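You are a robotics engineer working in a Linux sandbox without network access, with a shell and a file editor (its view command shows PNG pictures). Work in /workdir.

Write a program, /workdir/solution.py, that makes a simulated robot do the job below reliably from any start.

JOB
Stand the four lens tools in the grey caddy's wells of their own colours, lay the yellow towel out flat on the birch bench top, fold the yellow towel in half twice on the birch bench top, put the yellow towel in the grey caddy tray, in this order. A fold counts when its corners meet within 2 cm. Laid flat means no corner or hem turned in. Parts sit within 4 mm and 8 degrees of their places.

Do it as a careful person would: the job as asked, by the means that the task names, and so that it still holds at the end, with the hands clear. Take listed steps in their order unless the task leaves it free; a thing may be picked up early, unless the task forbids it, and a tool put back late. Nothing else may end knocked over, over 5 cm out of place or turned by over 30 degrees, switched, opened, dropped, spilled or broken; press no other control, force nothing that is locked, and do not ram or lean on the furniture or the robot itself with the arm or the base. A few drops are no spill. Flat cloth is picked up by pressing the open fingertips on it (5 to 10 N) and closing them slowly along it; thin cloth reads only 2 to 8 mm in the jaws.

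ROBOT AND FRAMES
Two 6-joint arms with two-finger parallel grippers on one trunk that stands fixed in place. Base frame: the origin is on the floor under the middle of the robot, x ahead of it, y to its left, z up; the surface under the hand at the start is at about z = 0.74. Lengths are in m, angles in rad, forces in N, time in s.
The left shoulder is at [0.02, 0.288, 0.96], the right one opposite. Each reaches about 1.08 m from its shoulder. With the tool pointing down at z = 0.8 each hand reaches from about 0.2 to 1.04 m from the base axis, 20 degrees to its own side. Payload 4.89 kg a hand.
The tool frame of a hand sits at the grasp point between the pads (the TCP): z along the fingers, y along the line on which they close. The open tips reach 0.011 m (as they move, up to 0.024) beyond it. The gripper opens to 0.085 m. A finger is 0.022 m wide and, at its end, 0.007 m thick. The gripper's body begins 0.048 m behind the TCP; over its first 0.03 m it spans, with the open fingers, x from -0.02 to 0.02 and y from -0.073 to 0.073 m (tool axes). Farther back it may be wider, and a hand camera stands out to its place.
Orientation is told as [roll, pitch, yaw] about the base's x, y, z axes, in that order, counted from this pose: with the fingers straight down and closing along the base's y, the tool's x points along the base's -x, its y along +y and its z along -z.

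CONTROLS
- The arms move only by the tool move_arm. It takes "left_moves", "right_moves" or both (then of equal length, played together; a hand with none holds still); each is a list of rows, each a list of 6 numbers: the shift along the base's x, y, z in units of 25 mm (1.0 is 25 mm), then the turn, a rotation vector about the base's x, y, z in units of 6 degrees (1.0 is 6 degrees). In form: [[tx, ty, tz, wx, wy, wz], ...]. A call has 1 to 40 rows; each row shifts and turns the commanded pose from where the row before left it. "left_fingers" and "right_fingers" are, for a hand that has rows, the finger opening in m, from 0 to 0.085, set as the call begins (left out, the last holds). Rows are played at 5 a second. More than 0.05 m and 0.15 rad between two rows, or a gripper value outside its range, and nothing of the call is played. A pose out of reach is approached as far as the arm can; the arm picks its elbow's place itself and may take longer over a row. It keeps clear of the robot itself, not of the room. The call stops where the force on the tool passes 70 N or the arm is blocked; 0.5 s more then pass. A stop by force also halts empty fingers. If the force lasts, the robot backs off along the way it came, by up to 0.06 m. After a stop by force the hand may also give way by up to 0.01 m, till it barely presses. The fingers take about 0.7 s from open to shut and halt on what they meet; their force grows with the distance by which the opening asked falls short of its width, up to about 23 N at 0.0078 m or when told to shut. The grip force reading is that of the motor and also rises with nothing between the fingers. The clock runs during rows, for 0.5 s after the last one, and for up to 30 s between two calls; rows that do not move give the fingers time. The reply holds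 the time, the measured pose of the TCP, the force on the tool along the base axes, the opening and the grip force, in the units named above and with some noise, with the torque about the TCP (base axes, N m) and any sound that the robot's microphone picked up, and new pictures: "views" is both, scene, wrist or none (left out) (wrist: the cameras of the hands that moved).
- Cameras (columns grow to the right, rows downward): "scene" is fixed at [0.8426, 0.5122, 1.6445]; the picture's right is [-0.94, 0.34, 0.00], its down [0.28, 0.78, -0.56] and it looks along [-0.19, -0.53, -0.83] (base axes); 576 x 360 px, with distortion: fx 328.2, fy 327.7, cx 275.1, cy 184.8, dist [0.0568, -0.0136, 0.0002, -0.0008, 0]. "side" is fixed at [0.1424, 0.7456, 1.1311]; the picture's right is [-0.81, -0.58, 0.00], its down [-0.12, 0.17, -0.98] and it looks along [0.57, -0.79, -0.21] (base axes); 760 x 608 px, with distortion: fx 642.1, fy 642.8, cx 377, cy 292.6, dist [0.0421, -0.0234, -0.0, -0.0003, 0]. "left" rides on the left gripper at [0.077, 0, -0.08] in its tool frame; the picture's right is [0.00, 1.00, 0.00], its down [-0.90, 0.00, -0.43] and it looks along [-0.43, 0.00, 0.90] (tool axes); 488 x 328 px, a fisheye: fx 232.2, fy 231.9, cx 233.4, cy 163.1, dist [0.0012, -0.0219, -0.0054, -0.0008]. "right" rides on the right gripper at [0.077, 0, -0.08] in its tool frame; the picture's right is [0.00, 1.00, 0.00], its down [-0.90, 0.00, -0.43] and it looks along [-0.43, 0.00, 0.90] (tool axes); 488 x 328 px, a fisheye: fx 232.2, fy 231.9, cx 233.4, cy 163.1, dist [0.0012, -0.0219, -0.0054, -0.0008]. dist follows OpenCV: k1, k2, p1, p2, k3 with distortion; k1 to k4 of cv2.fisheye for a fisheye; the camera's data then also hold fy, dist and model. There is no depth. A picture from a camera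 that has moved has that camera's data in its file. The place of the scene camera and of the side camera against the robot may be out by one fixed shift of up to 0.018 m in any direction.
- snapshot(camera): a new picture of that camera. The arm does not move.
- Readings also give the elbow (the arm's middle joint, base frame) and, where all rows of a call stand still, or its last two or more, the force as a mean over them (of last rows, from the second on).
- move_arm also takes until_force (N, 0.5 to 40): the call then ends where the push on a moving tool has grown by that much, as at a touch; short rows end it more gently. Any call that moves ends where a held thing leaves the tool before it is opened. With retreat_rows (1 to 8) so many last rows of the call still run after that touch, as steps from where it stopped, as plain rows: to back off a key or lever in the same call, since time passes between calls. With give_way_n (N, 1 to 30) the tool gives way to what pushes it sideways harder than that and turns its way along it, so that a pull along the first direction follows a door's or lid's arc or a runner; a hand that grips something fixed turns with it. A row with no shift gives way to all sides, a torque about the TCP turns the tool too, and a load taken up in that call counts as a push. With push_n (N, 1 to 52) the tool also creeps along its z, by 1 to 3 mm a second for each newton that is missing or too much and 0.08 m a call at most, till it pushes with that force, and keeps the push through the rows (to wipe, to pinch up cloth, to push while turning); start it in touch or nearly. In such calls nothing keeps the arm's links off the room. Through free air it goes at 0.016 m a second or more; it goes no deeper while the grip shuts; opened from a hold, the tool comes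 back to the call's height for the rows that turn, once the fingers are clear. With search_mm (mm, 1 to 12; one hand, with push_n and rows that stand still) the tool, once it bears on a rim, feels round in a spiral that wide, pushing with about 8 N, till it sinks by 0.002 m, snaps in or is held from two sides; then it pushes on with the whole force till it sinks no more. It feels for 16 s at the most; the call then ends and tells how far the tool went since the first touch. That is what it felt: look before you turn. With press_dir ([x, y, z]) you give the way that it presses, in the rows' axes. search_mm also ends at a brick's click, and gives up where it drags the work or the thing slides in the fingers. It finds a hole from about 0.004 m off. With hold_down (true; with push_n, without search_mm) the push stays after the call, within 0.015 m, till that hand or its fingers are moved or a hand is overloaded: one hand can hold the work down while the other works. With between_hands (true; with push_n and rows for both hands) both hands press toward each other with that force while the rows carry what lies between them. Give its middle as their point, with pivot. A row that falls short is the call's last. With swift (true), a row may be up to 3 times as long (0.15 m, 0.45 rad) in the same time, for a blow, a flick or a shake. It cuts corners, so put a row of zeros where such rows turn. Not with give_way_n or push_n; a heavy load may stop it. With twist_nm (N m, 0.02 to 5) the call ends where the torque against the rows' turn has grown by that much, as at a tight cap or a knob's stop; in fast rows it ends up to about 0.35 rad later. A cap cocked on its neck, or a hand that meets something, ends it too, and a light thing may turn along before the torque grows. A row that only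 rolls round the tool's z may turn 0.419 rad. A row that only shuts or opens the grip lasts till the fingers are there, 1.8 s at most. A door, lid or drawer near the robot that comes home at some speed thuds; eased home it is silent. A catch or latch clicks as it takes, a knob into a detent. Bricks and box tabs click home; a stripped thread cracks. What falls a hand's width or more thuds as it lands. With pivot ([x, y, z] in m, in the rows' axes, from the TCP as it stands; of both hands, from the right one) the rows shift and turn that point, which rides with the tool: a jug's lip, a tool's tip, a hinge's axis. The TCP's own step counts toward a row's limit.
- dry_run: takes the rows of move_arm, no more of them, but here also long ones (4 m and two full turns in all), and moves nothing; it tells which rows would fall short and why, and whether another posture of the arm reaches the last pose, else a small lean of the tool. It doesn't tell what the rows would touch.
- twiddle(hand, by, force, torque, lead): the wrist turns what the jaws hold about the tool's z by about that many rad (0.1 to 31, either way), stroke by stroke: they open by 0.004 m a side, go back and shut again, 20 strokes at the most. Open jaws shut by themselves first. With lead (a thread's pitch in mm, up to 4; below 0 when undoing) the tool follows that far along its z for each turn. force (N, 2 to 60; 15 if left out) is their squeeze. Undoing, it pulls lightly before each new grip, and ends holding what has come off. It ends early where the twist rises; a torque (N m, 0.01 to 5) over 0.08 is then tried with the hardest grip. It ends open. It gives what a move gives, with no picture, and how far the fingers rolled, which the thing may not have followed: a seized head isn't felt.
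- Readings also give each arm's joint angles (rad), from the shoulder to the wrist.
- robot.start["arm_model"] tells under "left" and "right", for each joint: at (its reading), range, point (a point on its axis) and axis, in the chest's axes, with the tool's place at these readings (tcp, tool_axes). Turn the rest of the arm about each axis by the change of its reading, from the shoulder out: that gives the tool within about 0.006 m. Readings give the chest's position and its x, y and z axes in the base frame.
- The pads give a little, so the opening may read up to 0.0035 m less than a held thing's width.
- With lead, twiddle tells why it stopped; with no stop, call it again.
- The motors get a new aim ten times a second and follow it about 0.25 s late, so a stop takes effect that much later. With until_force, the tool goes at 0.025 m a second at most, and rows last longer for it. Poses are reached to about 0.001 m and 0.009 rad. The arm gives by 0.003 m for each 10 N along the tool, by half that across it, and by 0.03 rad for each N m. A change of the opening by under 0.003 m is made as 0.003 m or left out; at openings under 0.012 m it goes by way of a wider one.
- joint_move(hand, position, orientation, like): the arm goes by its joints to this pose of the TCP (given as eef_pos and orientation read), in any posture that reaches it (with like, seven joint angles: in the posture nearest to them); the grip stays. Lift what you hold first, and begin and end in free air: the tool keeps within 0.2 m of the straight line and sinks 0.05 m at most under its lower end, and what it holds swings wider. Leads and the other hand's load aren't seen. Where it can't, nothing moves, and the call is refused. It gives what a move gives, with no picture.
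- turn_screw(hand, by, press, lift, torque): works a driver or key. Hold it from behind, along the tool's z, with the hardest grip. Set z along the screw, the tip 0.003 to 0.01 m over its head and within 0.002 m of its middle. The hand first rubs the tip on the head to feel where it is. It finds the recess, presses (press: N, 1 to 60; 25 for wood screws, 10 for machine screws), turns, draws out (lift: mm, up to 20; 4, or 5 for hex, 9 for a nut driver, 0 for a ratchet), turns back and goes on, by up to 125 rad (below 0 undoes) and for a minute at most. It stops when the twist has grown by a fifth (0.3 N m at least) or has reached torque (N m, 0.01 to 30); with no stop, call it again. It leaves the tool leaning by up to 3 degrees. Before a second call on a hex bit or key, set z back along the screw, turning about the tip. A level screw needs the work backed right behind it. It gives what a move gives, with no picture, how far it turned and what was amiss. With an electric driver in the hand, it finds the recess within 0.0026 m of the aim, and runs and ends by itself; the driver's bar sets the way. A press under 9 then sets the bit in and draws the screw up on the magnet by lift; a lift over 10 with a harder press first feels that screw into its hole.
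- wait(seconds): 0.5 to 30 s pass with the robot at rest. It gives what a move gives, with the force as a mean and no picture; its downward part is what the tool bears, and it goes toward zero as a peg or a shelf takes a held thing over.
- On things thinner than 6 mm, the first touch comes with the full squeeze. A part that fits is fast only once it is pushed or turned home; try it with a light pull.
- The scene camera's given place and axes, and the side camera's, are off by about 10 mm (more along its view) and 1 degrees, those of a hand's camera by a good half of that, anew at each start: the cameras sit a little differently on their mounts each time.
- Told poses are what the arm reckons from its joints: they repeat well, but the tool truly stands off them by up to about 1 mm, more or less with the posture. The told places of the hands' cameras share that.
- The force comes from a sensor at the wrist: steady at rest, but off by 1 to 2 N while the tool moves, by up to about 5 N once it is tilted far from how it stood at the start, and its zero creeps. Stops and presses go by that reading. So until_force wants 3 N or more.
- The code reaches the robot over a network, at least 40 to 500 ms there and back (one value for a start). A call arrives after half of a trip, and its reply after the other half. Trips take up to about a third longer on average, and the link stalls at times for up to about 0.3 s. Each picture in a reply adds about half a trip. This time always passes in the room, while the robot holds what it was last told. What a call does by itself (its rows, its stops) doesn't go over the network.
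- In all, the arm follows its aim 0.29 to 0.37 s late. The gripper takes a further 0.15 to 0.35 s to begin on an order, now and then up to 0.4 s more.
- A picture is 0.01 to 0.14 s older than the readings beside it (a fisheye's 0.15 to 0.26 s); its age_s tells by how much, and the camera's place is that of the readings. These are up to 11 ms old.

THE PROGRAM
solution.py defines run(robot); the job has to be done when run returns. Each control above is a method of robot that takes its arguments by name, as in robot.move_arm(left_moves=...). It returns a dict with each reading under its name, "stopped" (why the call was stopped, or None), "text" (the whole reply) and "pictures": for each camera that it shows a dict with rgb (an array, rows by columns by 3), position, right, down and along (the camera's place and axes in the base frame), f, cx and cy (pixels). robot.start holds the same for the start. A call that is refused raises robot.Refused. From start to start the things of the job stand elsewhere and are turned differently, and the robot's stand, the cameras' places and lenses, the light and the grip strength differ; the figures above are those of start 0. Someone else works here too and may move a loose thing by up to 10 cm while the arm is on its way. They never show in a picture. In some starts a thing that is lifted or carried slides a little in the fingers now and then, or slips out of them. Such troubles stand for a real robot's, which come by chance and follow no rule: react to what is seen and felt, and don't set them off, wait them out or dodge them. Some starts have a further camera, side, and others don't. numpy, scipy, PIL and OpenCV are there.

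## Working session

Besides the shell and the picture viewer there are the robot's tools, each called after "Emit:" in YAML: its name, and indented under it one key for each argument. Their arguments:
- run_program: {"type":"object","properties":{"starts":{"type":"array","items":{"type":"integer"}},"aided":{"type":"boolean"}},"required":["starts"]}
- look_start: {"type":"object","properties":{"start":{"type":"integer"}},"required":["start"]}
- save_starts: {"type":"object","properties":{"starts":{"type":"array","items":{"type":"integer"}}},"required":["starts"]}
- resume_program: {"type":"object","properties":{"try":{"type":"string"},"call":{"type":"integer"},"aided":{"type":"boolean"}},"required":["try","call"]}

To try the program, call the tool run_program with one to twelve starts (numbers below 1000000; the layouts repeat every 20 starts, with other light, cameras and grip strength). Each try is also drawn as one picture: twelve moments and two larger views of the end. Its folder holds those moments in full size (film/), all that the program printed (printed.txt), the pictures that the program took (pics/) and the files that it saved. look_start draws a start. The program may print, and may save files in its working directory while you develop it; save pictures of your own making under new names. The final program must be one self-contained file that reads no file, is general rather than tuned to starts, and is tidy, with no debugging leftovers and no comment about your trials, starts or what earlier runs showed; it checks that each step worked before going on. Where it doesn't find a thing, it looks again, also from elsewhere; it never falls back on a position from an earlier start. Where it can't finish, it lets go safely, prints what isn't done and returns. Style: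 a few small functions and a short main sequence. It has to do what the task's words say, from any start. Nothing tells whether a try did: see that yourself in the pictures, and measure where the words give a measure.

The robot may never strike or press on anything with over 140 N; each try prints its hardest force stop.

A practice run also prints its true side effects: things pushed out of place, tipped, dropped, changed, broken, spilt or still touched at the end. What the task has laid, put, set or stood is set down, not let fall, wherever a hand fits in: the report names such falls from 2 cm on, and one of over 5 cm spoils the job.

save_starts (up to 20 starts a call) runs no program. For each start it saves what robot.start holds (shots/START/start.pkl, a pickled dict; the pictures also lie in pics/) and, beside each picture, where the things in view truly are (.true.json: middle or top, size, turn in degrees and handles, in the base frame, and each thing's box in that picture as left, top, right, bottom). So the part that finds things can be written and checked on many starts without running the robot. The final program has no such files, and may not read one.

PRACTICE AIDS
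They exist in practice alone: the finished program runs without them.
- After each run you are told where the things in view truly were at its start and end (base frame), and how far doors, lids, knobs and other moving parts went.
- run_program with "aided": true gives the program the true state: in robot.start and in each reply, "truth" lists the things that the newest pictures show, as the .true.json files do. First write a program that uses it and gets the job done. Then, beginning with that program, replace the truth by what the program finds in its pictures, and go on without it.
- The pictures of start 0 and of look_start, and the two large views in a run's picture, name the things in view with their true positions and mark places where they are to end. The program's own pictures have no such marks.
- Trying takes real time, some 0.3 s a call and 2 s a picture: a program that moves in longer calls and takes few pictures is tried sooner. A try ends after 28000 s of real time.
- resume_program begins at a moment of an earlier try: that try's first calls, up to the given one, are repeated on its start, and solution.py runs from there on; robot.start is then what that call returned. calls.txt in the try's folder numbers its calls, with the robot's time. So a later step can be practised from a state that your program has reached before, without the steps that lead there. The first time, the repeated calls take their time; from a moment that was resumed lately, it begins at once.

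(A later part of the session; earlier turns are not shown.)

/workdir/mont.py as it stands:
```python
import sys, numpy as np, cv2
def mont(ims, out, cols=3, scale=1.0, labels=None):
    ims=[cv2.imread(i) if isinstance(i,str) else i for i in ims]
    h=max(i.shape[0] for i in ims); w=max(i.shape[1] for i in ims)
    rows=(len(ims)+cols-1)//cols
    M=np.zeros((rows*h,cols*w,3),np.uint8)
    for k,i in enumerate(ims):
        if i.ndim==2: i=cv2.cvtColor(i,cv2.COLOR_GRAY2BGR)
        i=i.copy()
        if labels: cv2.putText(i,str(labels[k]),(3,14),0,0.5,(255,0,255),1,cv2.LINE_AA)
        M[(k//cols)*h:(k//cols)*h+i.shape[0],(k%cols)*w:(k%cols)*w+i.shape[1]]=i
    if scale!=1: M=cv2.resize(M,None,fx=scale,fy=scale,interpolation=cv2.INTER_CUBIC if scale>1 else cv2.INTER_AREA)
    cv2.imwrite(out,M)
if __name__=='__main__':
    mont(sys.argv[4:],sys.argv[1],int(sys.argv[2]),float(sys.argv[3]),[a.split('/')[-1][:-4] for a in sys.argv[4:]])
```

```bash
cd /workdir/dev; cat p4_cloth.py e4.py dbg.py; cat rounds.py show.py
```

```text
# ---------------------------------------------------------------- seeing the towel

def bench_grid(cell):
    return np.stack(np.meshgrid(np.arange(0.3, 1.3, cell), np.arange(-0.6, 0.9, cell), indexing="ij"), axis=-1)


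def overview(rig, xy):
    """A picture from the left hand, high enough to show the whole towel round xy above the fingertips."""
    return rig.look("left", leaned("left", above(xy + np.array([-0.045, 0]), 0.33), turn([0, 1, 0], 9) @ upright()),
                    fingers=0.085)


def work_spot(rig, caddy):
    """The middle of the bare patch of bench beside the caddy, nearest the robot, that takes the spread towel."""
    grid = bench_grid(0.005)
    free = np.zeros(grid.shape[:2], np.uint8)
    for offset in ((0.06, 0.4), (0.06, 0.28)):
        view = overview(rig, caddy[:2] + offset)
        mask = colour_mask(view.rgb, "wood") | colour_mask(view.rgb, "yellow")
        free |= sample(mask, view.project(np.dstack([grid, np.full(free.shape, TABLE)])))
    free = cv2.morphologyEx(free, cv2.MORPH_CLOSE, np.ones((5, 5)))
    for width in (79, 73, 67):
        spots = grid[cv2.erode(free, np.ones((71, width)), borderValue=0) > 0]
        if len(spots):
            spots = spots[spots[:, 0] < spots[:, 0].min() + 0.012]
            return spots.mean(axis=0)
    raise GiveUp("no room on the bench to spread the towel")


def towel_outline(view, height=0.003):
    """The towel's outline on the bench: points 2 mm apart, anticlockwise, or None."""
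    rgb = cv2.resize(view.rgb, None, fx=3, fy=3, interpolation=cv2.INTER_LINEAR)
    mask = cv2.morphologyEx(colour_mask(rgb, "yellow"), cv2.MORPH_CLOSE, np.ones((5, 5)))
    contour = max(cv2.findContours(mask, cv2.RETR_EXTERNAL, cv2.CHAIN_APPROX_NONE)[0], key=cv2.contourArea, default=[])
    if len(contour) < 200:
        return None
    points = view.hit((contour[::3, 0] - 1) / 3, height)
    if cv2.contourArea(points.astype(np.float32), True) < 0:
        points = points[::-1]
    points = np.vstack([points, points[:1]])
    length = np.r_[0, np.cumsum(np.linalg.norm(np.diff(points, axis=0), axis=1))]
    return np.column_stack([np.interp(np.arange(0, length[-1], 0.002), length, p) for p in points.T])


def area(outline):
    return cv2.contourArea(outline.astype(np.float32))


def depth(outline, points):
    """How far inside the outline each point lies."""
    shape = (1000 * outline).astype(np.float32)
    return np.array([cv2.pointPolygonTest(shape, (1000 * x, 1000 * y), True) for x, y in np.asarray(points).tolist()]) / 1000


def vertices(outline):
    """The outline's outward corners as (point, inner angle in degrees)."""
    ahead, behind = np.roll(outline, -16, axis=0) - outline, np.roll(outline, 16, axis=0) - outline
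    angles = (heading(behind.T) - heading(ahead.T)) % 360
    sharpest = np.min([np.roll(angles, k) for k in range(-12, 13)], axis=0)
    return [(outline[i], angles[i]) for i in np.flatnonzero((angles == sharpest) & (angles < 150))]


# ---------------------------------------------------------------- handling the towel

PINCH = 0.032  # opening with which the fingertips are pressed on the cloth


def pinch_spot(outline, vertex, yaw):
    """The place nearest a vertex at which both fingertips stand on the cloth."""
    origin = vertex - 0.12
    mask = cv2.fillPoly(np.zeros((120, 120), np.uint8), [np.round((outline - origin) / 0.002).astype(np.int32)], 1)
    feet = np.zeros((41, 41), np.uint8)
    for x, y in itertools.product((-0.008, 0, 0.008), (-PINCH / 2 - 0.007, 0, PINCH / 2 + 0.007)):
        column, row = np.round((upright(yaw) @ [x, y, 0])[:2] / 0.002).astype(int) + 20
        feet[row, column] = 1
    spots = np.argwhere(cv2.erode(mask, feet, borderValue=0))[:, ::-1] * 0.002 + origin
    return min(spots, key=lambda xy: np.linalg.norm(xy - vertex), default=vertex + 1)


def plan_pinch(hand, outline, vertex, yaws, obstacles):
    """The cheapest reachable, unobstructed pinch at a vertex, as (cost, place, yaw)."""
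    plans = [(1.0, None, None)]
    for yaw, cost in yaws:
        xy = pinch_spot(outline, vertex, yaw)
        if (in_reach(hand, above(xy, 0.05), upright(yaw))
                and clearance(hand_points(PINCH) @ upright(yaw).T + above(xy, 0.025), obstacles) > 0.008):
            plans.append((cost + np.linalg.norm(xy - vertex), xy, yaw))
    return min(plans, key=lambda plan: plan[0])


def pinch(rig, plans):
    """Press the open fingertips on the cloth and close them; tell whether every hand has hold."""
    hands = list(plans)
    rig.move({h: [leaned(h, above(xy, 0.13), upright(yaw)), (above(xy, 0.06), upright(yaw))] for h, (xy, yaw) in plans.items()},
             fingers=PINCH)
    rig.move({h: [(above(xy, 0.031), upright(yaw))] for h, (xy, yaw) in plans.items()}, step=0.015, views="wrist")
    rig.grip(hands, None, rows=3, push_n=7)
    rig.grip(hands, 0.0, rows=3, push_n=7, views="wrist")
    rig.shift(hands, [0, 0, 0.03], step=0.015)
    return all(rig.width(hand) > 0.0005 for hand in hands)


def let_go(rig, hands):
    rig.grip(hands, 0.05)
    rig.move({h: [leaned(h, above(rig.pose(h)[0], 0.13), rig.pose(h)[1])] for h in hands})


def wrap(degrees, middle=0):
    return (degrees - middle + 180) % 360 - 180 + middle


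def shake_out(rig, outline, spot, obstacles, tried):
    """Hang the towel from one of its tips and lay it down lengthwise."""
    options = []
    for vertex, angle in vertices(outline):
        cost, xy, yaw = plan_pinch("left", outline, vertex, [(y, 0.00005 * abs(y)) for y in range(-105, 76, 15)], obstacles)
        cost += 0.0005 * max(angle, 85) - 0.4 * np.linalg.norm(vertex - outline.mean(axis=0))
        cost += 0.05 * sum(np.linalg.norm(vertex - t) < 0.03 for t in tried)
        if xy is not None:
            options.append((cost, vertex, xy, yaw))
    _, vertex, xy, yaw = min(options, key=lambda option: option[0])
    tried.append(vertex)
    dbg("shake_out", vertex, xy, yaw); keep("plan", outline=outline, plans={"left": (xy, yaw)})  #D
    if pinch(rig, {"left": (xy, yaw)}):
        start, end = spot + [-0.11, -0.14], spot + [0.1, 0.15]
        rig.move({"left": [leaned("left", above(p, h), upright(yaw)) for p, h in (((xy + start) / 2, 0.25), (start, 0.47))]}, rest=2)
        rig.move({"left": [leaned("left", above(p, h), upright(yaw)) for p, h in ((start + 0.01, 0.39), (end, 0.05))]}, step=0.035)
    let_go(rig, ["left"])


def choose_pair(outline, obstacles):
    """The two vertices most like the ends of one hem, with a pinch for each hand."""
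    options = []
    for (p, angle_p), (q, angle_q) in itertools.permutations(vertices(outline), 2):
        length, along = np.linalg.norm(p - q), heading(p - q)
        if not 0.17 < length < 0.37 or not -15 < wrap(along, 90) < 195:
            continue
        aside = (outline - q) @ unit([q[1] - p[1], p[0] - q[0]])
        cost = abs(length - TOWEL) + 0.6 * min(aside.max(), -aside.min()) + 0.0015 * (abs(angle_p - 90) + abs(angle_q - 90))
        plans = {}
        for hand, vertex, outward in (("left", p, wrap(along, 90) - 180), ("right", q, wrap(along, 90))):
            yaws = [(wrap(outward + d + flip), 0.0004 * abs(d) + 0.0001 * flip) for d in range(-60, 61, 15) for flip in (0, 180)]
            extra, *plans[hand] = plan_pinch(hand, outline, vertex, [y for y in yaws if -150 < y[0] * SIDE[hand] < 110], obstacles)
            cost += extra
        options.append((cost, plans))
    return min(options, key=lambda option: option[0], default=(1, None))


def drape(rig, plans, spot):
    """Lift the towel by two points, draw it taut between them and lay it down away from the robot."""
    if pinch(rig, plans):
        chord = plans["left"][0] - plans["right"][0]
        middle, half = (plans["left"][0] + plans["right"][0]) / 2, np.linalg.norm(chord) / 2 - 0.012
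        yaws = {h: 90.0 * np.sign(wrap(plans[h][1] - heading(chord) + 90)) for h in BOTH}
        along, near = wrap(heading(chord), 90), spot + [-0.14, 0]

        def poses(stations):
            return {h: [leaned(h, above(xy + SIDE[h] * half * (turn([0, 0, 1], a) @ [1, 0, 0])[:2], height),
                               upright(yaws[h] + a - 90), [1, 0]) for xy, height, a in stations] for h in BOTH}

        rig.move(poses([((middle + near) / 2, 0.2, (along + 90) / 2), (near, 0.38, 90)]), views="both")
        rig.move({h: [(rig.pose(h)[0] + [0, SIDE[h] * (0.21 - half), 0], rig.pose(h)[1])] for h in BOTH},
                 step=0.005, until_force=3, views="both")
        half = (rig.pose("left")[0][1] - rig.pose("right")[0][1]) / 2 - 0.004
        rig.move(poses([(near + [0.01, 0], 0.31, 90), (spot + [0.13, 0], 0.05, 90), (spot + [0.15, 0], 0.035, 90)]),
                 step=0.03, views="both")
    let_go(rig, BOTH)
    park(rig, "right")


def spread_towel(rig, spot, obstacles):
    tried = []
    for _ in range(ROUNDS):
        outline = towel_outline(overview(rig, spot))
        cover = area(outline) / TOWEL ** 2
        cost, plans = choose_pair(outline, obstacles)
        dbg("ROUND cover %.2f cost %.3f" % (cover, cost), [(np.round(v, 3).tolist(), int(a)) for v, a in vertices(outline)])  #D
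        if cover > 0.96:
            return outline
        if cover < 0.38 or cost > 0.5:
            shake_out(rig, outline, spot, obstacles, tried)
        else:
            keep("plan", outline=outline, plans=plans)  #D
            drape(rig, plans, spot)
    keep("plan", outline=towel_outline(overview(rig, spot)), plans={})  #D


ROUNDS = 4
def run(robot):
    rig = Rig(robot)
    caddy = survey(rig)
    places = stow_tools(rig, caddy)
    keep("mounts", mounts=rig.mounts, caddy=caddy)
    spot = work_spot(rig, caddy)
    dbg("spot", spot, spot - caddy[:2])
    spread_towel(rig, spot, places)


import pickle as _pickle, time as _time, traceback as _tb
_LOG = []
_F = open("dbg.txt", "w")
def dbg(*a):
    print(*[np.round(x, 4).tolist() if isinstance(x, (np.ndarray, np.floating)) else x for x in a], file=_F, flush=True)
def truth(st, name):
    return next((t for t in st.get("truth") or [] if t["name"] == name), None)
def keep(tag, **kw):
    _LOG.append(dict(tag=tag, **kw))
class _Spy:
    def __init__(s, robot):
        s._r = robot; s.start = robot.start; s.Refused = robot.Refused; s.n = 0; s.t0 = _time.time(); s.truth = {}
        s._see(robot.start)
    def _see(s, st):
        for t in st.get("truth") or []: s.truth[t["name"]] = t
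    def __getattr__(s, name):
        def call(**kw):
            s.n += 1
            st = getattr(s._r, name)(**kw); s._see(st)
            if "t" in st:
                hs = [h for h in SIDE if h + "_moves" in kw]
                opts = {k: (round(v, 4) if isinstance(v, float) else v) for k, v in kw.items() if not k.endswith("_moves") and v != "none"}
                extra = [l[:110] for l in st["text"].split("\n") if not l.startswith(("left_", "right_", "chest", "t:")) and "allow a turn" not in l]
                dbg("#%d t=%.1f r=%.0f" % (s.n, st["t"], _time.time() - s.t0), len(kw.get(hs[0] + "_moves")) if hs else name, *["%s %s %s F%s w%.4f/%.0f" % (h[0].upper(), st[h + "_eef_pos"], np.degrees(st[h + "_orientation"]).round().astype(int).tolist(), st[h + "_ft_force"], st[h + "_gripper_width"], st[h + "_gripper_force"]) for h in hs], opts, *extra)
            if st.get("pictures"):
                _LOG.append(dict(tag="pic", n=s.n, st=st))
                t = truth(st, "yellow towel")
                if t and getattr(s, "last", None) != t["own_corners"]:
                    s.last = t["own_corners"]; dbg("      towel", t["own_corners"], t["top_z"], t["lies_open"])
            return st
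        return call
_run = run
def run(robot):
    try:
        _run(_Spy(robot))
    except Exception:
        dbg(_tb.format_exc()); raise
    finally:
        _pickle.dump(_LOG, open("log.pkl", "wb"))
import sys,pickle,glob; sys.path.insert(0,'..')
from mont import *
dbg=print; keep=lambda *a,**k:None
exec(''.join(open(f).read() for f in 'p1_core.py p2_rig.py p3_tools.py p4_cloth.py'.split()))
def topdown(v,c,half=0.26,res=0.002,z=0.003):
    a=np.arange(half,-half,-res); X,Y=np.meshgrid(c[0]+a,c[1]+a,indexing='ij')
    im=sample(np.ascontiguousarray(v.picture['rgb'][...,::-1]),v.project(np.dstack([X,Y,np.full(X.shape,TABLE+z)]))).copy()
    f=lambda p:(int(round((c[1]+half-p[1])/res)),int(round((c[0]+half-p[0])/res)))
    return im,f
def panels(run,half=0.26,res=0.002):
    L=pickle.load(open(run+'/log.pkl','rb')); out=[]; lab=[]; last=None
    m=[e for e in L if e['tag']=='mounts'][0]
    for e in L:
        if e['tag']=='pic' and 'left' in e['st']['pictures']: last=e
        if e['tag']=='plan':
            v=View(last['st']['pictures']['left'],m['mounts']['left']); o=e['outline']
            im,f=topdown(v,(o.max(0)+o.min(0))/2,half,res)
            for p in o[::3]: cv2.circle(im,f(p),0,(0,0,0))
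            t=[t for t in last['st'].get('truth',[]) if t['name']=='yellow towel']
            if t:
                for k,p in enumerate(t[0]['own_corners']): cv2.circle(im,f(p),3,(0,0,255),1); cv2.putText(im,str(k),f(p),0,0.4,(0,0,255))
            for h,(xy,yaw) in e['plans'].items():
                d=(upright(yaw)@[0,0.018,0])[:2]; cv2.line(im,f(xy-d),f(xy+d),(255,0,0) if h=='left' else (0,140,0),2)
            out.append(im); lab.append('%s #%d %.2f'%(run.split('start')[-1],last['n'],area(o)/0.09))
    return out,lab
if __name__=='__main__':
    runs=sorted(glob.glob('../runs/%s_start*'%sys.argv[1]),key=lambda r:int(r.split('start')[-1].split('_')[0]))
    if len(sys.argv)>2: runs=[r for r in runs if r.split('start')[-1] in sys.argv[2].split(',')]
    P=[panels(r) for r in runs]; n=min(8,max(len(p[0]) for p in P)); ims=[];labs=[]
    for o,l in P:
        pad=(-len(o))%n; ims+=o+[np.zeros((9,9,3),np.uint8)]*pad; labs+=l+['']*pad
    mont(ims,'/tmp/a.png',n,0.85,labs)
import sys,pickle; sys.path.insert(0,'..')
from mont import *
# show.py cols scale run:cam:n1,n2 ...
ims=[];lab=[]
for a in sys.argv[3:]:
    run,cam,ns=a.split(':'); ns=[int(n) for n in ns.split(',')] if '-' not in ns else range(int(ns.split('-')[0]),int(ns.split('-')[1])+1)
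    r,s=run.split('.')
    for e in pickle.load(open(f'../runs/{r}_start{s}/log.pkl','rb')):
        if e['tag']=='pic' and e['n'] in ns:
            for c in cam.split(','):
                if c in e['st']['pictures']:
                    im=e['st']['pictures'][c]['rgb'][...,::-1]
                    ims.append(cv2.resize(im,(488,int(488*im.shape[0]/im.shape[1]))) if im.shape[1]!=488 else im); lab.append(f"{s} #{e['n']} {c[0]}")
mont(ims,'/tmp/a.png',int(sys.argv[1]),float(sys.argv[2]),lab)
```

```bash
cd /workdir/dev; python3 rounds.py 005; cat ../runs/005_start8/dbg.txt | cut -c1-260 | tail -75
```

```text
#47 t=108.9 r=197 1 R [0.7039, -0.1265, 0.8129] [0, 0, -45] F[0.3, -0.2, 0.3] w0.0581/0 {'right_fingers': 0.058}
#48 t=110.5 r=200 4 R [0.7025, -0.1273, 0.8848] [0, 0, -45] F[-0.5, 0.4, -0.1] w0.0581/0 {'views': 'wrist'}
   placed [-0.0028, 0.0032] 0.4753296375274658
#49 t=113.6 r=203 11 R [0.501, -0.4804, 1.0101] [0, 0, 0] F[-0.1, 0.0, 0.2] w0.0581/0 {}
#50 t=116.4 r=208 10 L [0.718, 0.2488, 1.0695] [0, 9, 0] F[-0.7, 0.5, -0.2] w0.0853/0 {'views': 'wrist', 'left_fingers': 0.085}
#51 t=118.4 r=211 5 L [0.7182, 0.1286, 1.0703] [0, 9, 0] F[-0.5, 0.0, 0.1] w0.0853/0 {'views': 'wrist', 'left_fingers': 0.085}
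spot [0.74, 0.1975] [0.0368, 0.3486]
#52 t=120.2 r=214 4 L [0.6947, 0.1984, 1.0698] [0, 9, 0] F[-0.5, -0.1, 0.1] w0.0853/0 {'views': 'wrist', 'left_fingers': 0.085}
ROUND cover 0.27 cost 0.177 [([0.65, 0.193], 94), ([0.692, 0.143], 133), ([0.736, 0.089], 99), ([0.839, 0.191], 120), ([0.88, 0.221], 85), ([0.792, 0.308], 121), ([0.684, 0.244], 147)]
shake_out [0.8804, 0.2212] [0.8584, 0.2352] 45
#53 t=125.5 r=222 8 L [0.8591, 0.2343, 0.8008] [0, 0, 45] F[-0.3, 0.0, -0.2] w0.0321/0 {'left_fingers': 0.032}
#54 t=126.7 r=229 2 L [0.8582, 0.2354, 0.7704] [0, 0, 45] F[-0.3, 0.1, 0.3] w0.0321/0 {'views': 'wrist'}
      towel [[0.793, 0.221, 0.747], [0.886, 0.232, 0.744], [0.708, 0.121, 0.741], [0.648, 0.191, 0.741]] 0.801 0.26
#55 t=128.2 r=235 3 L [0.8585, 0.2348, 0.766] [0, 0, 45] F[-0.9, -0.5, 7.1] w0.0324/0 {'push_n': 7}
#56 t=134.4 r=270 3 L [0.8589, 0.235, 0.7664] [-1, 0, 45] F[-2.0, 0.2, 7.6] w0.0051/8 {'push_n': 7, 'views': 'wrist', 'left_fingers': 0.0}
      towel [[0.791, 0.216, 0.746], [0.879, 0.242, 0.741], [0.708, 0.121, 0.741], [0.647, 0.192, 0.741]] 0.8 0.26
#57 t=136.6 r=280 3 L [0.8576, 0.2349, 0.7923] [0, 0, 45] F[0.2, 0.3, -0.3] w0.0027/34 {}
#58 t=140.2 r=302 14 L [0.6305, 0.0581, 1.2094] [0, 0, 45] F[-0.4, -0.1, -0.7] w0.0027/35 {}
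#59 t=144.4 r=326 17 L [0.8403, 0.3465, 0.7909] [0, 0, 45] F[-0.5, 0.0, 0.3] w0.0027/35 {}
#60 t=146.0 r=333 1 L [0.8402, 0.3467, 0.7905] [0, 0, 45] F[-0.7, 0.4, -0.2] w0.0500/0 {'left_fingers': 0.05}
#61 t=147.2 r=334 2 L [0.8403, 0.3473, 0.8699] [0, 0, 45] F[-0.4, 0.2, -0.6] w0.0500/0 {}
#62 t=149.8 r=338 9 L [0.6945, 0.1971, 1.0703] [0, 9, 0] F[-0.9, 0.2, -0.1] w0.0848/0 {'views': 'wrist', 'left_fingers': 0.085}
      towel [[0.81, 0.238, 0.741], [0.882, 0.334, 0.745], [0.787, 0.132, 0.741], [0.688, 0.161, 0.741]] 0.796 0.34
ROUND cover 0.37 cost 0.147 [([0.675, 0.152], 142), ([0.785, 0.136], 92), ([0.882, 0.34], 71), ([0.834, 0.361], 148), ([0.604, 0.204], 93)]
shake_out [0.8816, 0.3399] [0.8596, 0.3279] -45
#63 t=154.0 r=345 9 L [0.8602, 0.3281, 0.8002] [0, 0, -45] F[-0.5, 0.0, 0.2] w0.0321/0 {'left_fingers': 0.032}
#64 t=155.2 r=350 2 L [0.8586, 0.3274, 0.7711] [0, 0, -45] F[-0.3, 0.0, 0.2] w0.0321/0 {'views': 'wrist'}
      towel [[0.81, 0.238, 0.741], [0.875, 0.308, 0.741], [0.787, 0.132, 0.741], [0.688, 0.161, 0.741]] 0.786 0.34
#65 t=156.7 r=356 3 L [0.8593, 0.328, 0.765] [0, 0, -45] F[-1.6, 0.6, 5.9] w0.0321/1 {'push_n': 7}
#66 t=159.1 r=366 3 L [0.8599, 0.3277, 0.7658] [0, 0, -45] F[-0.6, -1.3, 6.1] w0.0016/35 {'push_n': 7, 'views': 'wrist', 'left_fingers': 0.0}
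      towel [[0.81, 0.238, 0.741], [0.88, 0.311, 0.741], [0.787, 0.132, 0.741], [0.688, 0.161, 0.741]] 0.789 0.34
#67 t=160.7 r=373 3 L [0.8595, 0.3275, 0.7923] [0, 0, -45] F[-0.2, -0.3, -0.6] w0.0016/35 {}
#68 t=164.6 r=388 15 L [0.6296, 0.0579, 1.2095] [0, 0, -45] F[-0.5, 0.1, -0.5] w0.0016/34 {}
#69 t=168.8 r=403 17 L [0.8404, 0.3471, 0.7901] [0, 0, -45] F[0.0, -0.1, 0.3] w0.0016/35 {}
#70 t=170.3 r=406 1 L [0.8405, 0.3472, 0.7899] [0, 0, -45] F[-0.3, -0.3, 0.2] w0.0500/0 {'left_fingers': 0.05}
#71 t=171.6 r=407 2 L [0.8404, 0.3472, 0.8702] [0, 0, -45] F[0.1, -0.1, -0.7] w0.0500/0 {}
#72 t=174.2 r=411 9 L [0.6949, 0.1977, 1.0694] [0, 9, 0] F[-0.3, 0.2, 0.1] w0.0853/0 {'views': 'wrist', 'left_fingers': 0.085}
      towel [[0.685, 0.148, 0.748], [0.847, 0.324, 0.741], [0.719, 0.214, 0.745], [0.647, 0.131, 0.751]] 0.782 0.42
ROUND cover 0.46 cost 0.135 [([0.637, 0.114], 106), ([0.747, 0.122], 123), ([0.793, 0.16], 148), ([0.847, 0.333], 102), ([0.841, 0.39], 90), ([0.598, 0.233], 132)]
#73 t=181.5 r=422 20 L [0.8301, 0.368, 0.7997] [0, 0, -147] F[-0.3, 0.0, 0.5] w0.0321/0 R [0.6176, 0.2205, 0.8004] [0, 0, 33] F[0.6, -0.1, -0.1] w0.0321/0 {'left_fingers': 0.032, 'right_fingers': 0.032}
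#74 t=182.8 r=428 2 L [0.8309, 0.3687, 0.7715] [0, 0, -147] F[-0.6, 0.2, -0.1] w0.0321/0 R [0.6175, 0.2203, 0.7702] [0, 0, 33] F[0.1, 0.2, 0.0] w0.0321/0 {'views': 'wrist'}
      towel [[0.685, 0.148, 0.749], [0.849, 0.323, 0.747], [0.719, 0.214, 0.745], [0.644, 0.133, 0.752]] 0.77 0.42
#75 t=184.4 r=432 3 L [0.8309, 0.3686, 0.7651] [0, 0, -147] F[-1.4, -0.3, 6.5] w0.0324/0 R [0.6177, 0.2203, 0.7651] [0, 0, 33] F[-0.1, -1.2, 5.5] w0.0321/0 {'push_n': 7}
#76 t=190.6 r=461 3 L [0.8314, 0.369, 0.766] [0, 0, -147] F[1.4, -0.4, 6.9] w0.0027/11 R [0.6184, 0.2216, 0.7694] [0, 0, 33] F[0.6, 1.1, 7.0] w0.0019/34 {'push_n': 7, 'views': 'wrist', 'left_fingers': 0.0, 'right_fingers': 0.0}
      towel [[0.671, 0.161, 0.754], [0.841, 0.327, 0.748], [0.71, 0.223, 0.744], [0.63, 0.149, 0.751]] 0.778 0.38
#77 t=192.2 r=467 3 L [0.8303, 0.3689, 0.7925] [0, 0, -147] F[-0.3, -0.4, -0.7] w0.0027/10 R [0.618, 0.2201, 0.7949] [0, 0, 33] F[0.5, -0.3, -0.4] w0.0019/34 {}
#78 t=195.0 r=486 10 L [0.6007, 0.315, 1.1195] [0, 0, -90] F[-0.1, 0.4, -0.6] w0.0027/9 R [0.5998, 0.0797, 1.1192] [0, 0, 90] F[0.3, -0.3, -0.5] w0.0019/35 {'views': 'both'}
      towel [[0.629, 0.222, 0.819], [0.622, 0.32, 1.052], [0.63, 0.111, 1.0], [0.574, 0.021, 1.004]] 1.107 0.18
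#79 t=197.9 r=500 19 L [0.5999, 0.3525, 1.12] [0, 0, -90] F[0.0, -2.2, -0.4] w0.0027/10 R [0.6003, 0.0429, 1.1196] [0, 0, 90] F[-0.1, 1.7, -0.8] w0.0019/34 {'views': 'both', 'until_force': 3} stopped in row 10 (left hand): the force on the tool changed by as m
      towel [[0.641, 0.226, 0.844], [0.619, 0.363, 1.06], [0.622, 0.149, 1.038], [0.577, 0.001, 0.996]] 1.113 0.17
#80 t=202.6 r=526 17 L [0.8908, 0.3477, 0.7752] [0, 0, -90] F[-0.6, -1.9, 0.9] w0.0027/10 R [0.8896, 0.0472, 0.7758] [-12, 0, 90] F[-0.6, 2.8, 1.5] w0.0019/35 {'views': 'both'}
      towel [[0.648, 0.227, 0.743], [0.867, 0.353, 0.751], [0.852, 0.14, 0.741], [0.818, -0.021, 0.753]] 0.776 0.67
#81 t=204.9 r=534 1 L [0.8906, 0.3481, 0.7753] [0, 0, -90] F[0.0, -0.2, 0.0] w0.0500/0 R [0.8894, 0.047, 0.7755] [-12, 0, 90] F[-0.1, 0.4, -0.3] w0.0505/0 {'left_fingers': 0.05, 'right_fingers': 0.05}
#82 t=206.3 r=538 3 L [0.8906, 0.3479, 0.8699] [0, 0, -90] F[-0.5, 0.0, -0.4] w0.0500/0 R [0.8894, 0.047, 0.8701] [-15, -1, 90] F[-0.2, 0.9, -0.6] w0.0505/0 {}
#83 t=210.4 r=544 16 R [0.4992, -0.4792, 1.0093] [0, 0, 0] F[0.6, 0.6, -0.6] w0.0505/0 {}
#84 t=214.0 r=550 14 L [0.6948, 0.1984, 1.0702] [0, 9, 0] F[-0.4, 0.1, -0.1] w0.0848/0 {'views': 'wrist', 'left_fingers': 0.085}
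      towel [[0.647, 0.227, 0.744], [0.866, 0.357, 0.759], [0.853, 0.143, 0.741], [0.821, -0.018, 0.753]] 0.766 0.76
ROUND cover 0.84 cost 0.108 [([0.841, -0.021], 96), ([0.912, 0.025], 134), ([0.957, 0.061], 120), ([0.913, 0.349], 118), ([0.85, 0.354], 148), ([0.65, 0.229], 96)]
#85 t=220.6 r=560 18 L [0.6739, 0.2315, 0.8003] [0, 0, -52] F[-0.5, 0.0, 0.2] w0.0316/0 R [0.8208, 0.0053, 0.8003] [0, 0, 127] F[0.1, 0.2, 0.5] w0.0316/0 {'left_fingers': 0.032, 'right_fingers': 0.032}
#86 t=221.8 r=564 2 L [0.6746, 0.2319, 0.7711] [0, 0, -53] F[-0.4, 0.2, 0.2] w0.0316/0 R [0.8218, 0.0049, 0.7706] [0, 0, 128] F[0.0, 0.2, 0.0] w0.0316/0 {'views': 'wrist'}
#87 t=223.4 r=568 3 L [0.6748, 0.2321, 0.7652] [0, 0, -53] F[-1.2, 0.5, 3.9] w0.0316/0 R [0.8214, 0.0049, 0.7645] [0, 0, 128] F[-0.3, 0.0, 4.9] w0.0316/0 {'push_n': 7}
#88 t=225.4 r=578 3 L [0.6752, 0.2312, 0.7658] [0, -1, -53] F[0.7, -1.2, 5.8] w0.0016/35 R [0.8217, 0.0053, 0.766] [-1, 0, 128] F[0.1, -0.2, 7.2] w0.0024/35 {'push_n': 7, 'views': 'wrist', 'left_fingers': 0.0, 'right_fingers': 0.0}
      towel [[0.657, 0.236, 0.74], [0.909, 0.38, 0.743], [0.85, 0.138, 0.741], [0.825, -0.021, 0.75]] 0.766 0.74
#89 t=227.0 r=585 3 L [0.674, 0.2318, 0.7922] [0, 0, -53] F[0.2, -0.7, -0.6] w0.0016/35 R [0.8213, 0.0056, 0.7911] [0, 0, 128] F[-0.2, 0.6, -0.9] w0.0019/34 {}
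#90 t=230.0 r=605 10 L [0.5996, 0.3202, 1.1206] [0, 0, -90] F[-0.2, -0.1, -0.7] w0.0016/35 R [0.5995, 0.0742, 1.1207] [0, 0, 90] F[0.5, -0.4, -0.2] w0.0019/35 {'views': 'both'}
      towel [[0.591, 0.335, 1.085], [0.635, 0.321, 0.831], [0.587, 0.037, 0.834], [0.584, 0.061, 1.089]] 1.11 0.14
#91 t=232.0 r=616 18 L [0.6001, 0.3337, 1.1194] [0, 0, -90] F[-0.5, -1.9, -0.1] w0.0016/35 R [0.5996, 0.0608, 1.1207] [0, 0, 90] F[0.2, 2.1, -0.5] w0.0019/35 {'views': 'both', 'until_force': 3} stopped in row 5 (right hand): the force on the tool changed by as
      towel [[0.591, 0.345, 1.083], [0.622, 0.332, 0.827], [0.58, 0.036, 0.835], [0.584, 0.048, 1.088]] 1.109 0.11
#92 t=236.5 r=638 17 L [0.8902, 0.3303, 0.776] [0, 0, -90] F[-0.7, -0.1, 0.3] w0.0016/35 R [0.8899, 0.0642, 0.7756] [-15, 0, 90] F[-0.7, 1.1, 1.9] w0.0019/35 {'views': 'both'}
      towel [[0.879, 0.341, 0.741], [0.629, 0.339, 0.741], [0.632, 0.027, 0.744], [0.879, 0.049, 0.753]] 0.764 0.85
#93 t=238.9 r=647 1 L [0.8899, 0.3304, 0.7759] [0, 0, -90] F[-0.5, 0.1, 0.0] w0.0497/0 R [0.8902, 0.0639, 0.7752] [-15, 0, 90] F[-0.1, 0.7, -0.7] w0.0505/0 {'left_fingers': 0.05, 'right_fingers': 0.05}
#94 t=240.5 r=652 3 L [0.8897, 0.3304, 0.87] [0, 0, -90] F[-0.4, -0.2, 0.0] w0.0497/0 R [0.8901, 0.0641, 0.8699] [-17, -1, 90] F[-0.5, 1.1, -0.6] w0.0505/0 {}
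#95 t=244.7 r=658 17 R [0.4987, -0.479, 1.0097] [0, -1, 0] F[0.1, 0.3, 0.1] w0.0505/0 {}
#96 t=248.3 r=663 14 L [0.6956, 0.1978, 1.0703] [0, 9, 0] F[-0.7, 0.1, -0.2] w0.0853/0 {'views': 'wrist', 'left_fingers': 0.085}
      towel [[0.869, 0.329, 0.758], [0.629, 0.34, 0.741], [0.632, 0.027, 0.744], [0.873, 0.044, 0.756]] 0.763 0.87
```

View /tmp/a.png

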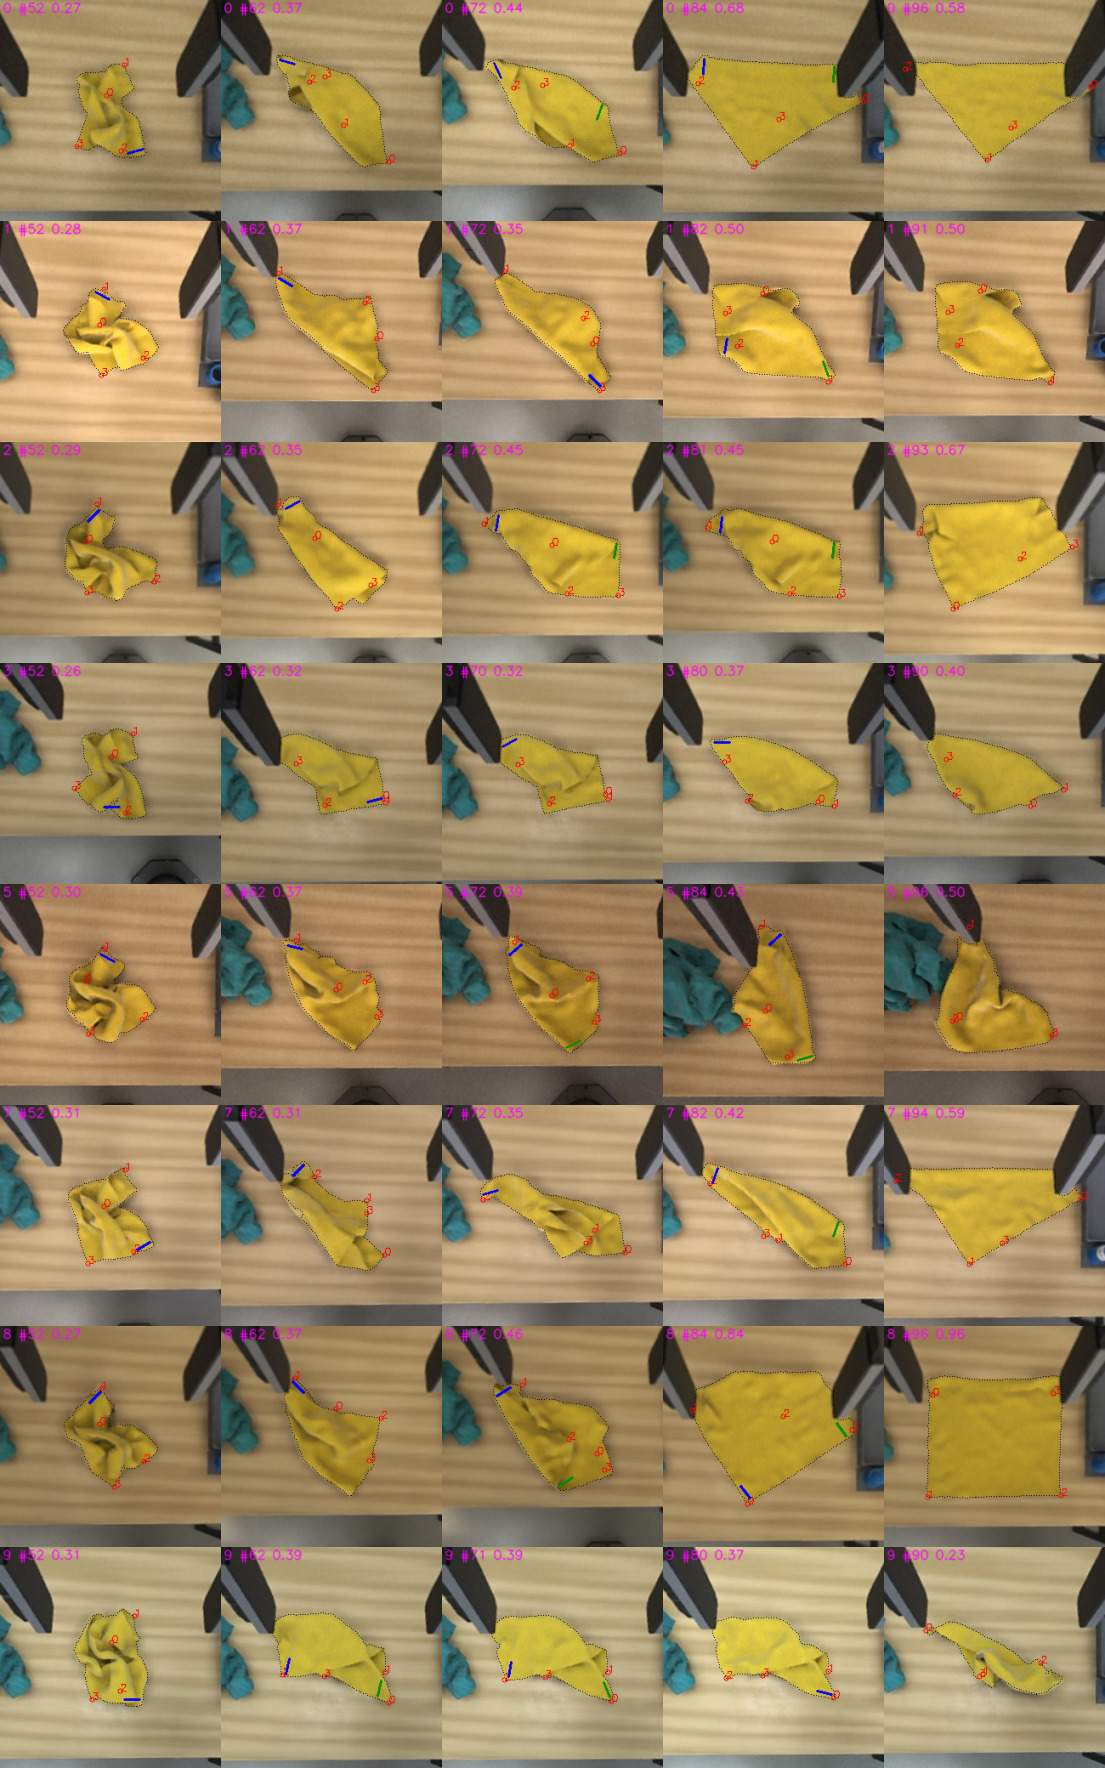

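```bash
cd /workdir/dev; grep -h "towel \[" ../runs/005_start0/dbg.txt | tail -2; grep -h "towel \[" ../runs/005_start7/dbg.txt | tail -2; python3 - <<'E'
import json,glob
t=json.load(open(glob.glob('../shots/8/pics/*scene.true.json')[0]))
for e in (t if isinstance(t,list) else t.get('things',t)):
    if 'towel' in str(e)[:60] or 'caddy' in str(e)[:60]: print(e)
E
for s in 0 1 2 3 5 7 8 9; do grep -A1 "push_n': 7, 'views'" ../runs/005_start$s/dbg.txt | grep "^#" | cut -c1-200 | sed "s/^/$s /"; done; cat ../mont.py; tail -3 ../runs/005_start8/calls.txt | cut -c1-200
```

```text
      towel [[0.794, -0.181, 0.753], [0.628, 0.065, 0.744], [0.823, 0.27, 0.75], [0.706, 0.011, 0.741]] 0.768 0.53
      towel [[0.801, -0.181, 0.758], [0.628, 0.064, 0.744], [0.842, 0.256, 0.741], [0.705, 0.008, 0.741]] 0.758 0.58
      towel [[0.835, -0.226, 0.752], [0.684, 0.033, 0.745], [0.861, 0.186, 0.771], [0.736, -0.046, 0.743]] 0.771 0.52
      towel [[0.839, -0.23, 0.751], [0.684, 0.032, 0.745], [0.88, 0.205, 0.748], [0.734, -0.047, 0.743]] 0.759 0.57
{'name': 'yellow towel', 'centre': [0.769, 0.212, 0.759], 'corners': [[0.648, 0.191, 0.741], [0.74, 0.086, 0.743], [0.88, 0.221, 0.757], [0.786, 0.304, 0.744]], 'top_z': 0.802, 'own_corners': [[0.795, 0.225, 0.745], [0.88, 0.221, 0.757], [0.708, 0.121, 0.741], [0.648, 0.191, 0.741]], 'lies_open': 0.26, 'box': [308, 161, 380, 201]}
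{'name': 'grey caddy tray', 'top': [0.845, -0.15, 0.744], 'size': [0.226, 0.216], 'yaw': -90.0}
{'name': 'grey caddy', 'centre': [0.817, -0.15, 0.753], 'size': [0.236, 0.283, 0.026], 'yaw': -90.0, 'tilt': 0, 'foot_top_z': [0.74, 0.766], 'box': [235, 218, 383, 344]}
0 #56 t=123.2 r=222 3 L [0.6496, -0.0224, 0.7668] [0, 0, 15] F[0.2, 0.4, 7.6] w0.0016/21 {'push_n': 7, 'views': 'wrist', 'left_fingers': 0.0}
0 #66 t=149.3 r=321 3 L [0.8123, 0.193, 0.7683] [0, 0, -15] F[0.5, 1.4, 7.1] w0.0080/5 {'push_n': 7, 'views': 'wrist', 'left_fingers': 0.0}
0 #76 t=177.2 r=412 3 L [0.7783, 0.1993, 0.7677] [0, 0, -65] F[-0.9, 1.0, 7.3] w0.0080/7 R [0.6806, -0.0405, 0.7659] [0, 0, 70] F[0.3, -1.2, 8.2] w0.0045/3 {'push_n': 7, 'views': 'wrist', 'left_fingers'
0 #88 t=214.4 r=573 3 L [0.851, 0.1922, 0.7675] [0, 0, -94] F[-1.2, 0.8, 7.1] w0.0064/2 R [0.8318, -0.1137, 0.7661] [-1, 0, 86] F[0.7, 0.9, 6.9] w0.0045/2 {'push_n': 7, 'views': 'wrist', 'left_fingers':
1 #56 t=119.9 r=231 3 L [0.9051, 0.1136, 0.767] [0, 0, -30] F[2.1, -0.7, 7.1] w0.0019/22 {'push_n': 7, 'views': 'wrist', 'left_fingers': 0.0}
1 #66 t=142.8 r=311 3 L [0.8406, 0.2482, 0.7661] [0, 0, -30] F[-1.7, 0.6, 7.3] w0.0035/22 {'push_n': 7, 'views': 'wrist', 'left_fingers': 0.0}
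1 #76 t=168.2 r=396 3 L [0.6035, 0.0522, 0.7671] [0, 0, -45] F[1.7, 0.5, 6.9] w0.0040/5 {'push_n': 7, 'views': 'wrist', 'left_fingers': 0.0}
1 #86 t=196.9 r=486 3 L [0.7276, 0.224, 0.766] [0, 0, -101] F[-1.8, 0.8, 7.1] w0.0000/18 R [0.6734, -0.0112, 0.7662] [0, 0, 109] F[-0.7, 0.2, 7.1] w0.0045/7 {'push_n': 7, 'views': 'wrist', 'left_fingers
2 #56 t=125.5 r=243 3 L [0.7423, 0.1648, 0.7699] [0, -1, 45] F[1.0, -0.6, 6.6] w0.0044/38 {'push_n': 7, 'views': 'wrist', 'left_fingers': 0.0}
2 #66 t=153.5 r=365 3 L [0.7714, 0.2787, 0.7679] [0, 0, 30] F[-0.3, -0.3, 7.2] w0.0029/10 {'push_n': 7, 'views': 'wrist', 'left_fingers': 0.0}
2 #76 t=181.7 r=458 3 L [0.7223, 0.3001, 0.7671] [0, 0, -98] F[0.9, -0.1, 7.1] w0.0000/31 R [0.6571, 0.0218, 0.7659] [0, 0, 83] F[1.5, 0.8, 5.9] w0.0016/2 {'push_n': 7, 'views': 'wrist', 'left_fingers':
2 #85 t=206.7 r=537 3 L [0.7112, 0.2929, 0.7675] [0, 0, -96] F[0.3, -0.6, 7.1] w0.0021/14 R [0.6503, 0.0278, 0.7707] [0, 0, 83] F[-1.7, 0.7, 7.4] w0.0021/39 {'push_n': 7, 'views': 'wrist', 'left_fingers
3 #56 t=118.9 r=234 3 L [0.5777, 0.2519, 0.7656] [0, 0, 0] F[1.2, -1.3, 5.5] w0.0024/36 {'push_n': 7, 'views': 'wrist', 'left_fingers': 0.0}
3 #66 t=141.1 r=310 3 L [0.7019, 0.1435, 0.7661] [0, 0, 15] F[-1.5, 0.3, 7.3] w0.0000/29 {'push_n': 7, 'views': 'wrist', 'left_fingers': 0.0}
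3 #74 t=159.8 r=369 3 L [0.8331, 0.3439, 0.7663] [0, 0, 31] F[-0.3, -0.7, 6.2] w0.0065/9 {'push_n': 7, 'views': 'wrist', 'left_fingers': 0.0}
3 #84 t=187.1 r=451 3 L [0.7913, 0.3183, 0.7657] [0, 0, 0] F[-1.0, -0.4, 6.5] w0.0036/8 {'push_n': 7, 'views': 'wrist', 'left_fingers': 0.0}
5 #56 t=138.5 r=243 3 L [0.7606, 0.0245, 0.7669] [0, 0, -30] F[1.1, -0.9, 6.7] w0.0041/29 {'push_n': 7, 'views': 'wrist', 'left_fingers': 0.0}
5 #66 t=164.4 r=334 3 L [0.7433, 0.1664, 0.7669] [0, 0, -15] F[1.0, -1.2, 7.8] w0.0024/29 {'push_n': 7, 'views': 'wrist', 'left_fingers': 0.0}
5 #76 t=195.5 r=442 3 L [0.731, 0.1638, 0.7684] [0, 0, -138] F[0.1, 1.5, 7.5] w0.0032/29 R [0.5102, 0.0269, 0.7661] [0, 0, 27] F[-0.9, 0.7, 7.3] w0.0013/2 {'push_n': 7, 'views': 'wrist', 'left_fingers':
5 #88 t=236.8 r=647 3 L [0.8277, 0.1404, 0.7666] [0, 0, -136] F[1.2, 0.8, 7.1] w0.0052/3 R [0.5491, 0.0707, 0.7659] [0, 0, 14] F[0.4, -0.3, 7.1] w0.0024/4 {'push_n': 7, 'views': 'wrist', 'left_fingers':
7 #56 t=129.5 r=246 3 L [0.6637, -0.0262, 0.7667] [-1, 0, 30] F[0.7, -0.4, 7.7] w0.0024/26 {'push_n': 7, 'views': 'wrist', 'left_fingers': 0.0}
7 #66 t=157.8 r=350 3 L [0.8761, 0.1329, 0.7676] [0, 0, 45] F[-1.1, 0.4, 7.6] w0.0073/9 {'push_n': 7, 'views': 'wrist', 'left_fingers': 0.0}
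7 #76 t=186.6 r=449 3 L [0.819, 0.1714, 0.7669] [0, -1, 15] F[0.6, 0.2, 7.1] w0.0053/5 {'push_n': 7, 'views': 'wrist', 'left_fingers': 0.0}
7 #86 t=216.1 r=554 3 L [0.8513, 0.139, 0.7677] [0, 0, -111] F[-1.3, 0.1, 7.2] w0.0064/3 R [0.7252, -0.1452, 0.766] [0, 0, 69] F[0.2, -0.1, 7.4] w0.0024/26 {'push_n': 7, 'views': 'wrist', 'left_fingers'
8 #56 t=134.4 r=270 3 L [0.8589, 0.235, 0.7664] [-1, 0, 45] F[-2.0, 0.2, 7.6] w0.0051/8 {'push_n': 7, 'views': 'wrist', 'left_fingers': 0.0}
8 #66 t=159.1 r=366 3 L [0.8599, 0.3277, 0.7658] [0, 0, -45] F[-0.6, -1.3, 6.1] w0.0016/35 {'push_n': 7, 'views': 'wrist', 'left_fingers': 0.0}
8 #76 t=190.6 r=461 3 L [0.8314, 0.369, 0.766] [0, 0, -147] F[1.4, -0.4, 6.9] w0.0027/11 R [0.6184, 0.2216, 0.7694] [0, 0, 33] F[0.6, 1.1, 7.0] w0.0019/34 {'push_n': 7, 'views': 'wrist', 'left_fingers':
8 #88 t=225.4 r=578 3 L [0.6752, 0.2312, 0.7658] [0, -1, -53] F[0.7, -1.2, 5.8] w0.0016/35 R [0.8217, 0.0053, 0.766] [-1, 0, 128] F[0.1, -0.2, 7.2] w0.0024/35 {'push_n': 7, 'views': 'wrist', 'left_finge
9 #56 t=131.6 r=250 3 L [0.7475, 0.1326, 0.7676] [0, 0, 0] F[0.0, 0.3, 6.9] w0.0036/10 {'push_n': 7, 'views': 'wrist', 'left_fingers': 0.0}
9 #66 t=160.2 r=363 3 L [0.8289, 0.2888, 0.766] [0, 0, -104] F[1.3, -0.4, 6.8] w0.0000/21 R [0.7773, 0.0731, 0.7663] [0, 0, 76] F[-0.3, -0.2, 7.0] w0.0060/4 {'push_n': 7, 'views': 'wrist', 'left_fingers
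9 #75 t=182.9 r=411 3 L [0.8206, 0.2882, 0.766] [0, 0, -100] F[1.9, -0.1, 6.8] w0.0000/22 R [0.7727, 0.0602, 0.7661] [0, 0, 110] F[-0.7, -1.3, 7.1] w0.0000/22 {'push_n': 7, 'views': 'wrist', 'left_finge
9 #84 t=203.7 r=453 3 L [0.7545, 0.0653, 0.7666] [0, -1, -15] F[1.5, -1.1, 6.5] w0.0017/27 {'push_n': 7, 'views': 'wrist', 'left_fingers': 0.0}
import sys, numpy as np, cv2
def mont(ims, out, cols=3, scale=1.0, labels=None):
    ims=[cv2.imread(i) if isinstance(i,str) else i for i in ims]
    h=max(i.shape[0] for i in ims); w=max(i.shape[1] for i in ims)
    rows=(len(ims)+cols-1)//cols
    M=np.zeros((rows*h,cols*w,3),np.uint8)
    for k,i in enumerate(ims):
        if i.ndim==2: i=cv2.cvtColor(i,cv2.COLOR_GRAY2BGR)
        i=i.copy()
        if labels: cv2.putText(i,str(labels[k]),(3,14),0,0.5,(255,0,255),1,cv2.LINE_AA)
        M[(k//cols)*h:(k//cols)*h+i.shape[0],(k%cols)*w:(k%cols)*w+i.shape[1]]=i
    if scale!=1: M=cv2.resize(M,None,fx=scale,fy=scale,interpolation=cv2.INTER_CUBIC if scale>1 else cv2.INTER_AREA)
    cv2.imwrite(out,M)
if __name__=='__main__':
    mont(sys.argv[4:],sys.argv[1],int(sys.argv[2]),float(sys.argv[3]),[a.split('/')[-1][:-4] for a in sys.argv[4:]])
94 240.5 s move_arm
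95 244.7 s move_arm
96 248.3 s move_arm
```

```bash
cd /workdir/dev; python3 show.py 3 1.0 005.8:left,right:88,91,92 005.8:side,scene:91,92 005.8:left:96
```

```text
(no output)
```

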